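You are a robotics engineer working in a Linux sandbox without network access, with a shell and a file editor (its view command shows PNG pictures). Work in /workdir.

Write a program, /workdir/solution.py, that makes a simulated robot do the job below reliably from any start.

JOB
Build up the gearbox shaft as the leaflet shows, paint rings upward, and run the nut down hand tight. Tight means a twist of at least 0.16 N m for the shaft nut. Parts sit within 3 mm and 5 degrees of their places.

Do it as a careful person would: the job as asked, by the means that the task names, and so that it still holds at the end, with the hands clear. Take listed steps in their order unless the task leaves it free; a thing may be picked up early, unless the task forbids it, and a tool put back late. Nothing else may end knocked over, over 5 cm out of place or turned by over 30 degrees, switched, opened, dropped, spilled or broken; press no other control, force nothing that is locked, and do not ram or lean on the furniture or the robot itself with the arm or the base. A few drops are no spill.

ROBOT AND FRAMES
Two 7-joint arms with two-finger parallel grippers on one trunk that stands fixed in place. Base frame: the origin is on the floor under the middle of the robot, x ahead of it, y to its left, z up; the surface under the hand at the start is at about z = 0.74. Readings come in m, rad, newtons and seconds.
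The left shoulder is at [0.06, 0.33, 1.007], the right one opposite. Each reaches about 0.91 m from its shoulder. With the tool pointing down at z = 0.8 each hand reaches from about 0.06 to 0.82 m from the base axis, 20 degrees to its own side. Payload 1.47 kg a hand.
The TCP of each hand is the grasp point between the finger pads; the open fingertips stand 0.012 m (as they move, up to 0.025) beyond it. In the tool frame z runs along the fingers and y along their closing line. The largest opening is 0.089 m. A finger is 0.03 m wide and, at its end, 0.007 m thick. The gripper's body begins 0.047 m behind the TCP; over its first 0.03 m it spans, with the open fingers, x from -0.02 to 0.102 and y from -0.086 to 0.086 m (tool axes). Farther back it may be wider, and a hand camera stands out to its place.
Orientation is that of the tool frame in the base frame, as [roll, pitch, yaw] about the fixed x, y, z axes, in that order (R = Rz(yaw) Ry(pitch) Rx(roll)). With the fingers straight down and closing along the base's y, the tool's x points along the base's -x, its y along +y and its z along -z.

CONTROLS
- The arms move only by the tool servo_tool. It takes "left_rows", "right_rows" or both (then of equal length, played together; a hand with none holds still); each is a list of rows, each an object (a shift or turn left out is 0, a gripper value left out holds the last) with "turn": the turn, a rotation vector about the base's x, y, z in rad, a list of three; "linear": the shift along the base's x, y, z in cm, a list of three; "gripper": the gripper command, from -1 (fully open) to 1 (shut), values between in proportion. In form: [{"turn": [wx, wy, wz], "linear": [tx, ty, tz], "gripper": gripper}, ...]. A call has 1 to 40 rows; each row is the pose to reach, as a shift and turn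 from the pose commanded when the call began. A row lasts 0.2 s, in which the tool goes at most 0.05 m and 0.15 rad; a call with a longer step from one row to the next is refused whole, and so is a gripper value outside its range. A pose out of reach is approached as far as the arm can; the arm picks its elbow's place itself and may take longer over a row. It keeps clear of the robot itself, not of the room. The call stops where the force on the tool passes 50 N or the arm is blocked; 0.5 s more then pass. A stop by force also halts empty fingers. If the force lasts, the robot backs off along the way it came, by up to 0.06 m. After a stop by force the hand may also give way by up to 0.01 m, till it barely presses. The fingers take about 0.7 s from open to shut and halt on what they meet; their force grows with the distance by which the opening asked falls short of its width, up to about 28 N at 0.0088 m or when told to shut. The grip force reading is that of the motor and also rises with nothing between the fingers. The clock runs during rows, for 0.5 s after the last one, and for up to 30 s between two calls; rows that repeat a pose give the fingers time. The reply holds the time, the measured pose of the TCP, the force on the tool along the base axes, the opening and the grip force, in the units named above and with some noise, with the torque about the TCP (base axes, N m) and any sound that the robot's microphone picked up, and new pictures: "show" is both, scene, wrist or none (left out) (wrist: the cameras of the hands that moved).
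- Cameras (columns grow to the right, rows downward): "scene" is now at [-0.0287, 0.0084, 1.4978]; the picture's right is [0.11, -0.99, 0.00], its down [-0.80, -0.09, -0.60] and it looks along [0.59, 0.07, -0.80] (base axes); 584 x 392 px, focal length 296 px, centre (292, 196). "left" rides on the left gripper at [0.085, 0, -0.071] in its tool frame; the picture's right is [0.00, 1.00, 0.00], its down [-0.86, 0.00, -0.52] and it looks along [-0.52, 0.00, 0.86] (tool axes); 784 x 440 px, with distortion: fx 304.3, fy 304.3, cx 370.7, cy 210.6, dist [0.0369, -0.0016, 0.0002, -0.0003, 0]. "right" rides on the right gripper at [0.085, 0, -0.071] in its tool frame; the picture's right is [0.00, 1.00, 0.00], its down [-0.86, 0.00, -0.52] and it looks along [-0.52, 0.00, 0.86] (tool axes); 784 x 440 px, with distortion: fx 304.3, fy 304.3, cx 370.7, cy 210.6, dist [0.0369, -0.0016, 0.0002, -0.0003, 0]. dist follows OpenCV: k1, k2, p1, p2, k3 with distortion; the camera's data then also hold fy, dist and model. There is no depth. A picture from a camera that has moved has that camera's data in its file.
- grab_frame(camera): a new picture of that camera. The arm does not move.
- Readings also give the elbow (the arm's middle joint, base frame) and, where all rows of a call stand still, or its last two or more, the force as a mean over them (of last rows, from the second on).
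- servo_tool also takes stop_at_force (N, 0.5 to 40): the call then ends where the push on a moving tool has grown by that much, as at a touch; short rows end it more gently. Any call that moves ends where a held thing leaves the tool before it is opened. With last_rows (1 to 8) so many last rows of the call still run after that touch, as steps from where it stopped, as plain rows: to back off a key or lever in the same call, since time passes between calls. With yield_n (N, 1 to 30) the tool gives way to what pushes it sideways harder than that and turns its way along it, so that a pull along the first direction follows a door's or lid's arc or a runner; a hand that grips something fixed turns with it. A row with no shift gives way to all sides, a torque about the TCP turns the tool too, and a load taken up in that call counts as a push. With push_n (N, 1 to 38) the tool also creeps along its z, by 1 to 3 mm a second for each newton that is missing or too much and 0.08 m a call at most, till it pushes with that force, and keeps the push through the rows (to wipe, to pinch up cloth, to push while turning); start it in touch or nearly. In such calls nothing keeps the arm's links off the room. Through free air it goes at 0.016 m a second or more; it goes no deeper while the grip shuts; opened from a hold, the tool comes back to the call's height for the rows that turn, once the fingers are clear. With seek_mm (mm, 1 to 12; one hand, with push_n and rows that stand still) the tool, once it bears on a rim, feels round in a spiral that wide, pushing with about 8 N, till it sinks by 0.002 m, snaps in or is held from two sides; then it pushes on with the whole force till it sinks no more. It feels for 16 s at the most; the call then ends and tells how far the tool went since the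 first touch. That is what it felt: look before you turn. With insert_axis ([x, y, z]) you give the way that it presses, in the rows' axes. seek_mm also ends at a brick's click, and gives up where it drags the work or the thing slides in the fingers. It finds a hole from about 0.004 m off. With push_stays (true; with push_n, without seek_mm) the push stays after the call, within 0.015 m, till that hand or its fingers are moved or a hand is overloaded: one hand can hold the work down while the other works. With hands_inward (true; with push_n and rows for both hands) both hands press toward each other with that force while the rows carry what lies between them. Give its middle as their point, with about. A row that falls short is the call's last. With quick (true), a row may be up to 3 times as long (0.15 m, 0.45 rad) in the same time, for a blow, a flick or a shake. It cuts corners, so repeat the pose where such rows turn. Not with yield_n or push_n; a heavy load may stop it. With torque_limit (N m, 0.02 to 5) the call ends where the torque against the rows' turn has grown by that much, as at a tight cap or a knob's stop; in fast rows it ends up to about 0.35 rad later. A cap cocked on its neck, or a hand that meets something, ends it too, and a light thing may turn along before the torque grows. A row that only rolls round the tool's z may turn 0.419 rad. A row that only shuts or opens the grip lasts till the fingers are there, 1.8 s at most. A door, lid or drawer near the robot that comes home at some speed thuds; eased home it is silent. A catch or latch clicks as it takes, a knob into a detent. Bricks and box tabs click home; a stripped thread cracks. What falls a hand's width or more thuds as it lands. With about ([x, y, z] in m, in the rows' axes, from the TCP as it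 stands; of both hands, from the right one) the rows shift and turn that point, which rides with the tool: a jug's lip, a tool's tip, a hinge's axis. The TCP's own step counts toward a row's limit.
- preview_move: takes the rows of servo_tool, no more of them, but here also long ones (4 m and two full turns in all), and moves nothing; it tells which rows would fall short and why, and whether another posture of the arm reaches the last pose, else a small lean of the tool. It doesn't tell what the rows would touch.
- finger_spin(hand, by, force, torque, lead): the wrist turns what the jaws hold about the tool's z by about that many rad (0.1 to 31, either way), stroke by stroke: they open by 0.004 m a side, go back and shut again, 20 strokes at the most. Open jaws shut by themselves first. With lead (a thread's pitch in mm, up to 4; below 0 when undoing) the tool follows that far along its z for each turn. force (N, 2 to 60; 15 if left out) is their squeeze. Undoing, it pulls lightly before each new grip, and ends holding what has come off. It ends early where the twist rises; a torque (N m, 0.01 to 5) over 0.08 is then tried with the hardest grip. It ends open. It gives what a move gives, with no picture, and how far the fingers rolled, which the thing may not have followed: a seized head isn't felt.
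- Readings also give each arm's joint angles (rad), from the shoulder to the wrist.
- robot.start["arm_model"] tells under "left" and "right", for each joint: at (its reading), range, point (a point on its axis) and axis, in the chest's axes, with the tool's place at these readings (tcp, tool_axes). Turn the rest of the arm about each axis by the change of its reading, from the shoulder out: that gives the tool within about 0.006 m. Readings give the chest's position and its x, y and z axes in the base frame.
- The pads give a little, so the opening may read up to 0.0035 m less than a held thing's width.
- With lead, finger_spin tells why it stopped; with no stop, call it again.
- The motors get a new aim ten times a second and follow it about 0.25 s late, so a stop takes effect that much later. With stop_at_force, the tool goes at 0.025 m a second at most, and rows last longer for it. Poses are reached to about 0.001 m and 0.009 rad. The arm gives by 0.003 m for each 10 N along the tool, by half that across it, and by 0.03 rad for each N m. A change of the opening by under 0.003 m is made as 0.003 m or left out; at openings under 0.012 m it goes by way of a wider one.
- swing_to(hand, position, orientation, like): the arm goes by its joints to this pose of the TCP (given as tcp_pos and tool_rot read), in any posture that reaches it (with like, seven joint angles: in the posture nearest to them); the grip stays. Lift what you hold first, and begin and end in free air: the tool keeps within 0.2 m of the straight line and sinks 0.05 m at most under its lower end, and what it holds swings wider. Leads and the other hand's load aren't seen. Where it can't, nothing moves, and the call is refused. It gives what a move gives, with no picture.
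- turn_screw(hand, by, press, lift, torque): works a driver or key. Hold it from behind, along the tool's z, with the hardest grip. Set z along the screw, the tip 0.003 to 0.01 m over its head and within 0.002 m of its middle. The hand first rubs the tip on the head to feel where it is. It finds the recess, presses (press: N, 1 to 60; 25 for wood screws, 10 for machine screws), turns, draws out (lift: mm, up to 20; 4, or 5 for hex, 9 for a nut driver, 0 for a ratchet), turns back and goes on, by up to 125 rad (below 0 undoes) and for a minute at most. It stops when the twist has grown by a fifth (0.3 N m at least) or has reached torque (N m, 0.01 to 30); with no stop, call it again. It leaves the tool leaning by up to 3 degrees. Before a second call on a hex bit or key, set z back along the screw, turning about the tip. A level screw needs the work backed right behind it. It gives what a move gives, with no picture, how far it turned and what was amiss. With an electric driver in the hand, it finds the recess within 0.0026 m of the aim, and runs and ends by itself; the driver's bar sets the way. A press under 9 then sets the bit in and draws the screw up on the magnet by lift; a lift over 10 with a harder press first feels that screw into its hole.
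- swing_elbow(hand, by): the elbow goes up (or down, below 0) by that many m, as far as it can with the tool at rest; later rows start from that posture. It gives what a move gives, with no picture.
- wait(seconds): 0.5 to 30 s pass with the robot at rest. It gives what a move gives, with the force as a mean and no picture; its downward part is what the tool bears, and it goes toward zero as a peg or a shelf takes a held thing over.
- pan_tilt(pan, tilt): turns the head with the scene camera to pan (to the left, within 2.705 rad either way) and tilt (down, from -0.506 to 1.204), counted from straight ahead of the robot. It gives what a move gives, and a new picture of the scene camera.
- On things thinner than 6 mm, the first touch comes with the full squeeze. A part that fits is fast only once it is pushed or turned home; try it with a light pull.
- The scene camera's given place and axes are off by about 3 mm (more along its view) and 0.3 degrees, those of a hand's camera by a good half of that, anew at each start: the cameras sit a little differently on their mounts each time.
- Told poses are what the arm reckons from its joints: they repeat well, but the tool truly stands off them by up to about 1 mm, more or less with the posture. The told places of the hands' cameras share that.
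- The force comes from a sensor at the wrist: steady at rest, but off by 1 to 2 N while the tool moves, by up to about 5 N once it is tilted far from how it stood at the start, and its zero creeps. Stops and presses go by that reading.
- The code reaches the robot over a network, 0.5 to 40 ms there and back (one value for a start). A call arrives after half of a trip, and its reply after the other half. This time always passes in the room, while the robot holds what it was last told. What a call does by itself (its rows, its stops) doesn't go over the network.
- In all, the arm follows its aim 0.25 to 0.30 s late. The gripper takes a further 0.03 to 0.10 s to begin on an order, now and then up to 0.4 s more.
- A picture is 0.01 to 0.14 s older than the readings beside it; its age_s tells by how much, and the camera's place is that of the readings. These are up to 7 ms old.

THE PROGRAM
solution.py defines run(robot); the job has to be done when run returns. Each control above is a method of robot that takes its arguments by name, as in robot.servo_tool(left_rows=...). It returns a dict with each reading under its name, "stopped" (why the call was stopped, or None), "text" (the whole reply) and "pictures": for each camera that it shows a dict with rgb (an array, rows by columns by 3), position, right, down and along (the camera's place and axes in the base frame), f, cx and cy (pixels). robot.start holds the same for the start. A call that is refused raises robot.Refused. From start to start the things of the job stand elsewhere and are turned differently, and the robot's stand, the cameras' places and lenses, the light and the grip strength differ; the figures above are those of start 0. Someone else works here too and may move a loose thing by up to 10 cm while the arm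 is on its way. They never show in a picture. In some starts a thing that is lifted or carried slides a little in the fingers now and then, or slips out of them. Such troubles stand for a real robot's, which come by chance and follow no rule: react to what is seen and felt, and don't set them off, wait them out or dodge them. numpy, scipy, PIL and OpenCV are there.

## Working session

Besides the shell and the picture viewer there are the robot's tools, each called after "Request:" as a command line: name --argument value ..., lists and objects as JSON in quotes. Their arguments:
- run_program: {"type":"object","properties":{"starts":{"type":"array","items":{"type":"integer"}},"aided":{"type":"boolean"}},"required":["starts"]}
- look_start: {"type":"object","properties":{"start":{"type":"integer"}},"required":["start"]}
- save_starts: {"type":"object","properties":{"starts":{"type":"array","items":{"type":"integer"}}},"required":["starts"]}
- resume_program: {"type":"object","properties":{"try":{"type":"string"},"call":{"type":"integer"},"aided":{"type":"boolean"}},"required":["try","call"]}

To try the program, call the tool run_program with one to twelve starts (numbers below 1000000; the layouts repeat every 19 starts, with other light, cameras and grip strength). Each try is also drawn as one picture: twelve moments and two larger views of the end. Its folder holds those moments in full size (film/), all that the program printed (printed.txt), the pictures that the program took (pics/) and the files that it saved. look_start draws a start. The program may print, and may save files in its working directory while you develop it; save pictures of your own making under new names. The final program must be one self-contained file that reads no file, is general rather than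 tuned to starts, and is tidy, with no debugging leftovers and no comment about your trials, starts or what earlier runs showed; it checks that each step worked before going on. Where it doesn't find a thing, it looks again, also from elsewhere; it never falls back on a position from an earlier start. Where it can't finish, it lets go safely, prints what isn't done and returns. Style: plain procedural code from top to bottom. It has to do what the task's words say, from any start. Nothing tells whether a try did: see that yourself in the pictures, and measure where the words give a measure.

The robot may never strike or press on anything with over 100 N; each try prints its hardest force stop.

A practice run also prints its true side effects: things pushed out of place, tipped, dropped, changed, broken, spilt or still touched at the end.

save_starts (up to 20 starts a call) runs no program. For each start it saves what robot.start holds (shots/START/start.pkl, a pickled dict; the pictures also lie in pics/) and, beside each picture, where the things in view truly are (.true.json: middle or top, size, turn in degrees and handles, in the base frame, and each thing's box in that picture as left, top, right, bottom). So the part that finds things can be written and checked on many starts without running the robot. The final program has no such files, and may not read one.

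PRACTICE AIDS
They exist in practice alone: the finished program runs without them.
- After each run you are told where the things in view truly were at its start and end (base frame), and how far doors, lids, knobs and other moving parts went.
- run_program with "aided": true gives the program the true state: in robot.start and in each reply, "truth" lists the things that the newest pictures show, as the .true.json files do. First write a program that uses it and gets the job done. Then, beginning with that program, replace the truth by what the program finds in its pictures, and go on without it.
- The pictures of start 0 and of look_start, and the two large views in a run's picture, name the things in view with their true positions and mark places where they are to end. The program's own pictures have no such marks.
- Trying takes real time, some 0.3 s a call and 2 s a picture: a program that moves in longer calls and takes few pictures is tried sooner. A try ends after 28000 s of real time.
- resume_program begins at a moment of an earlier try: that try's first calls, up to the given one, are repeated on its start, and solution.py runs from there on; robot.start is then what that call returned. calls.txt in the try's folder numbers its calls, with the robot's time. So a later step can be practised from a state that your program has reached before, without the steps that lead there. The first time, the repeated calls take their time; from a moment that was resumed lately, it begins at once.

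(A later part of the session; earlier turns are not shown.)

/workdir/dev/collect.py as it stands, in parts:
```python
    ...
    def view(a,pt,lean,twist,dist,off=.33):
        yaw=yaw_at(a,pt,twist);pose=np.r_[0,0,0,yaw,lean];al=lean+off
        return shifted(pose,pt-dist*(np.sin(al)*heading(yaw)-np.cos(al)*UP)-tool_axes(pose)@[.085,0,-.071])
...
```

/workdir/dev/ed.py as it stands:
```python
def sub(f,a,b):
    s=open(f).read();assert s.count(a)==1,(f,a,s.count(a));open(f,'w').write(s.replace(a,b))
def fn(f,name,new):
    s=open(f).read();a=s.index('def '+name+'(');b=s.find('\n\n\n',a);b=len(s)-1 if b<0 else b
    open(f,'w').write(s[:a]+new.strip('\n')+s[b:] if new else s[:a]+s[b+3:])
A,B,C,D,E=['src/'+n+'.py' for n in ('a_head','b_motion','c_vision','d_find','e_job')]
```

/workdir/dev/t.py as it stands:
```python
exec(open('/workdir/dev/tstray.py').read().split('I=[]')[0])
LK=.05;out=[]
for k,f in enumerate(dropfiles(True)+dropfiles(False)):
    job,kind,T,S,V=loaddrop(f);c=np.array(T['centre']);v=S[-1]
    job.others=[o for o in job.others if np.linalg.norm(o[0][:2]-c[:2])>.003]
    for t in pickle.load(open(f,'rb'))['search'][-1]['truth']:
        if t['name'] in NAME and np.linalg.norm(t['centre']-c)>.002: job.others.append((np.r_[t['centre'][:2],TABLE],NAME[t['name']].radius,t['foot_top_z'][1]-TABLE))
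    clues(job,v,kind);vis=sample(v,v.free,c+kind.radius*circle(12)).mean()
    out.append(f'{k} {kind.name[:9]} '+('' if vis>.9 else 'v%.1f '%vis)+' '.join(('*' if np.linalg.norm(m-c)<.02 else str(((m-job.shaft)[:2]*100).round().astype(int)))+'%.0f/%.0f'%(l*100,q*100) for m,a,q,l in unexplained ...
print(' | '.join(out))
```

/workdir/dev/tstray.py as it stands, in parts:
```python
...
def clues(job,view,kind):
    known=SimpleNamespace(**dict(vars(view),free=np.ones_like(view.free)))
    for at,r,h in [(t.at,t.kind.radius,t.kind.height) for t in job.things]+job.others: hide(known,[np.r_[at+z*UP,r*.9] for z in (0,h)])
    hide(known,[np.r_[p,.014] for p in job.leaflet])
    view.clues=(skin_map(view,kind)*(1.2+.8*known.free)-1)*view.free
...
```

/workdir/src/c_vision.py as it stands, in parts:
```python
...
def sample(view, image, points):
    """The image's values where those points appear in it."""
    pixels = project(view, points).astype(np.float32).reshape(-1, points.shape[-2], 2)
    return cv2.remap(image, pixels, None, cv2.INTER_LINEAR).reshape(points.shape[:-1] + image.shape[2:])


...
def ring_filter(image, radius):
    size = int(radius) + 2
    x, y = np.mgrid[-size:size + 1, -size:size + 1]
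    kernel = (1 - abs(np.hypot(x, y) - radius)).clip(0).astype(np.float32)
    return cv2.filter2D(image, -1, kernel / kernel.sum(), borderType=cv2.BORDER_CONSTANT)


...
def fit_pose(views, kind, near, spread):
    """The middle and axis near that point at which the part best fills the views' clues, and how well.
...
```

View /workdir/v/m.png

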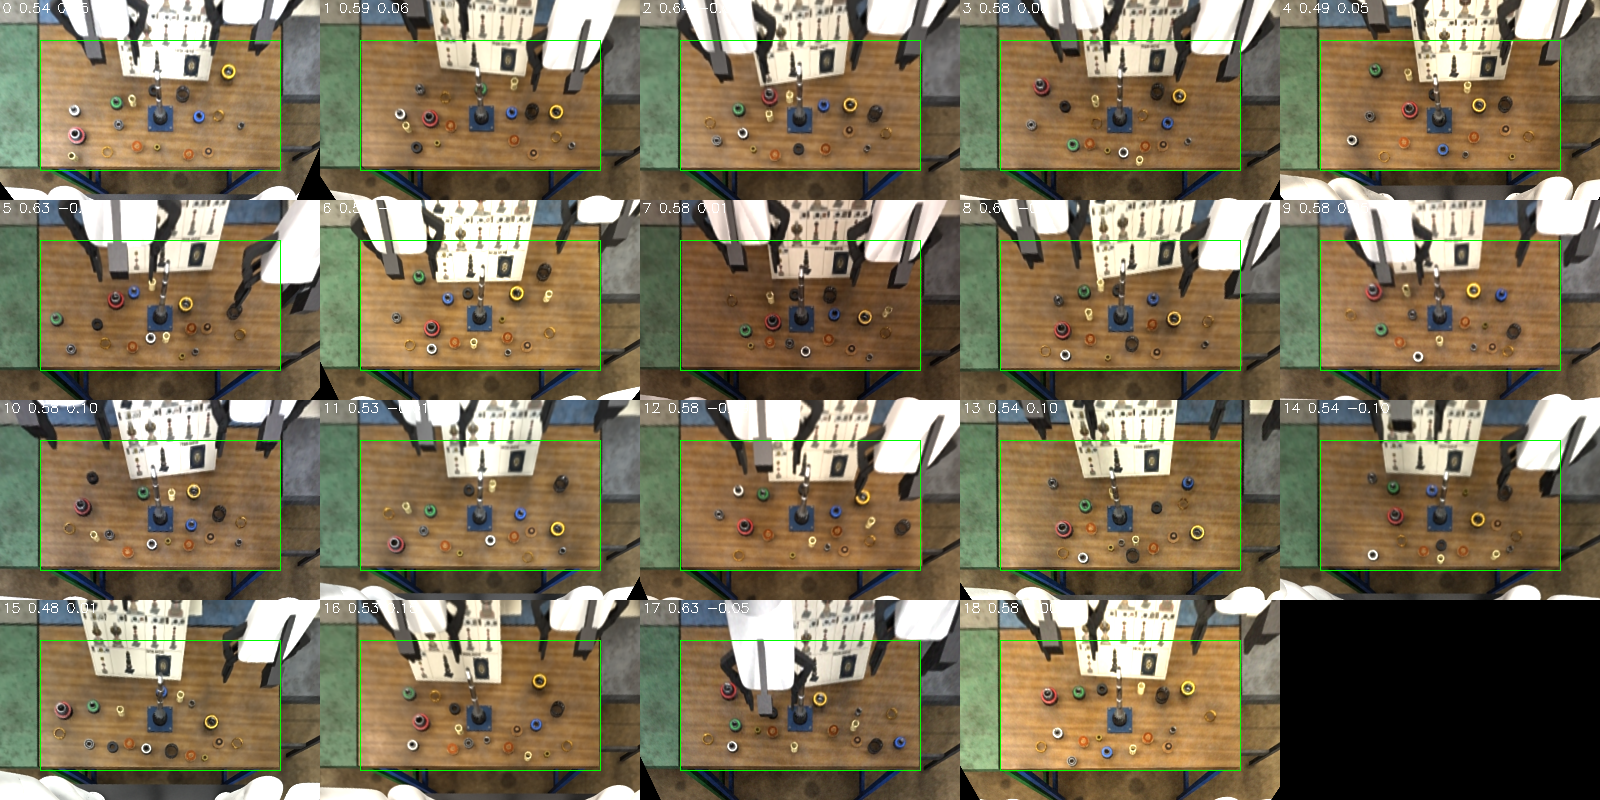

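```bash
cd /workdir && python3 - <<'E'
exec(open('dev/ed.py').read())
fn(C,'unexplained','''
def unexplained(view, kind, plate):
    """Points on the bench round the plate where the view's clues fit a lone part of that kind."""
    cell = 0.002
    x, y = np.mgrid[-0.225:0.42:cell, -0.57:0.57:cell]
    points = plate + np.dstack([x, y, np.full_like(x, 0.012)])
    clues, size = sample(view, view.clues, points).clip(0), int(2 * kind.radius / cell)
    likely = cv2.blur(clues, (size, size)) - 1.5 * ring_filter(clues, (kind.radius + 0.012) / cell)
    likely = cv2.GaussianBlur(likely, (0, 0), 2)
    peaks = (likely > LK) & (likely == cv2.dilate(likely, np.ones((size, size))))
    peaks &= np.linalg.norm(points - view.at, axis=2) < 0.45
    return [(*fit_pose([view], kind, point, 0.015), l) for point, l in zip(points[peaks], likely[peaks])]
''')
E
sed -i 's/+job.others:/+job.others+[(r*[1,1,0]+TABLE*UP,.03,.012) for r in job.rests]:/' dev/tstray.py; sed -i 's/LK=.05/LK=.1/; s/q>.1)/q>.2)/' dev/t.py; python3 dev/t.py
```

```text
0 needle be [ 3 13]57/86 [21 17]12/26 | 1 synchro r *29/86 | 2 shift sle *35/50 | 3 yellow ge *37/40 | 4 green gea *42/51 | 5 synchro r *29/86 | 6 synchro h *62/88 | 7 shift sle *25/36 | 8 synchro r v0.0 [8 3]10/26 | 9 needle be [-1  9]80/94 [ 2 14]25/31 | 10 lock wash [-7  8]13/22 *16/23 | 11 red gear *60/80 | 12 needle be [-12  -7]26/23 [  0 -12]14/21 *79/93 | 13 yellow ge *65/81 | 14 green gea *64/82 | 15 shift sle *23/66 | 16 needle be *84/92 | 17 yellow ge v0.4  | 18 lock wash [-5 -5]14/21 [-6  6]11/25 *41/75 | 19 synchro r *28/87 | 20 shift sle *14/46 | 21 yellow ge *68/79 | 22 ball bear *24/23 | 23 needle be *55/88 | 24 synchro h v0.8 [-10   9]21/22 [-3 18]14/31 [ 0 17]21/33 [ 5 14]22/26 *64/71 | 25 synchro r *21/77 [33 -6]15/47 [36 -8]26/66 |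 26 needle be v0.0  | 27 lock wash [-5 -5]30/41 [20  9]16/35 [21 12]22/40 | 28 synchro r *19/63 | 29 thrust wa [-18 -14]13/21 *47/88 | 30 red gear *61/73 | 31 synchro r *30/93 | 32 thrust wa *46/88 | 33 thrust wa *50/92 | 34 needle be  | 35 synchro r *31/89 [ 2 14]12/23 | 36 thrust wa *56/94 | 37 needle be *57/86 | 38 ball bear *56/79 | 39 white gea *64/85 | 40 synchro h *54/73 | 41 blue gear *46/68 | 42 white gea *57/81 | 43 blue gear *50/72 [-5  1]26/21 | 44 red gear *53/64 | 45 shift sle *26/46 | 46 synchro r *27/86 | 47 spacer tu *25/42 | 48 blue gear *51/69 [-5  2]35/32 | 49 synchro r *28/88 | 50 synchro h *58/84 | 51 synchro r v0.0  | 52 synchro r *28/87 | 53 synchro h *48/74 | 54 synchro r *29/79 | 55 synchro r *28/87 | 56 white gea *61/79 | 57 synchro r *30/88 [ 20 -18]15/23 | 58 synchro r *28/86 | 59 thrust wa *52/93 | 60 green gea *38/50 | 61 white gea *58/73 | 62 thrust wa [-10 -13]12/20 *48/89 | 63 synchro r *25/84 | 64 synchro h [-5 26]21/21 *67/78 [ 22 -24]16/23 | 65 shift sle *34/42 | 66 thrust wa *49/90 | 67 green gea v0.8 [-4  7]23/33 [ 3 34]62/63 | 68 spacer tu [-12  -2]34/23 [ -4 -21]24/31 [21 10]11/25
```

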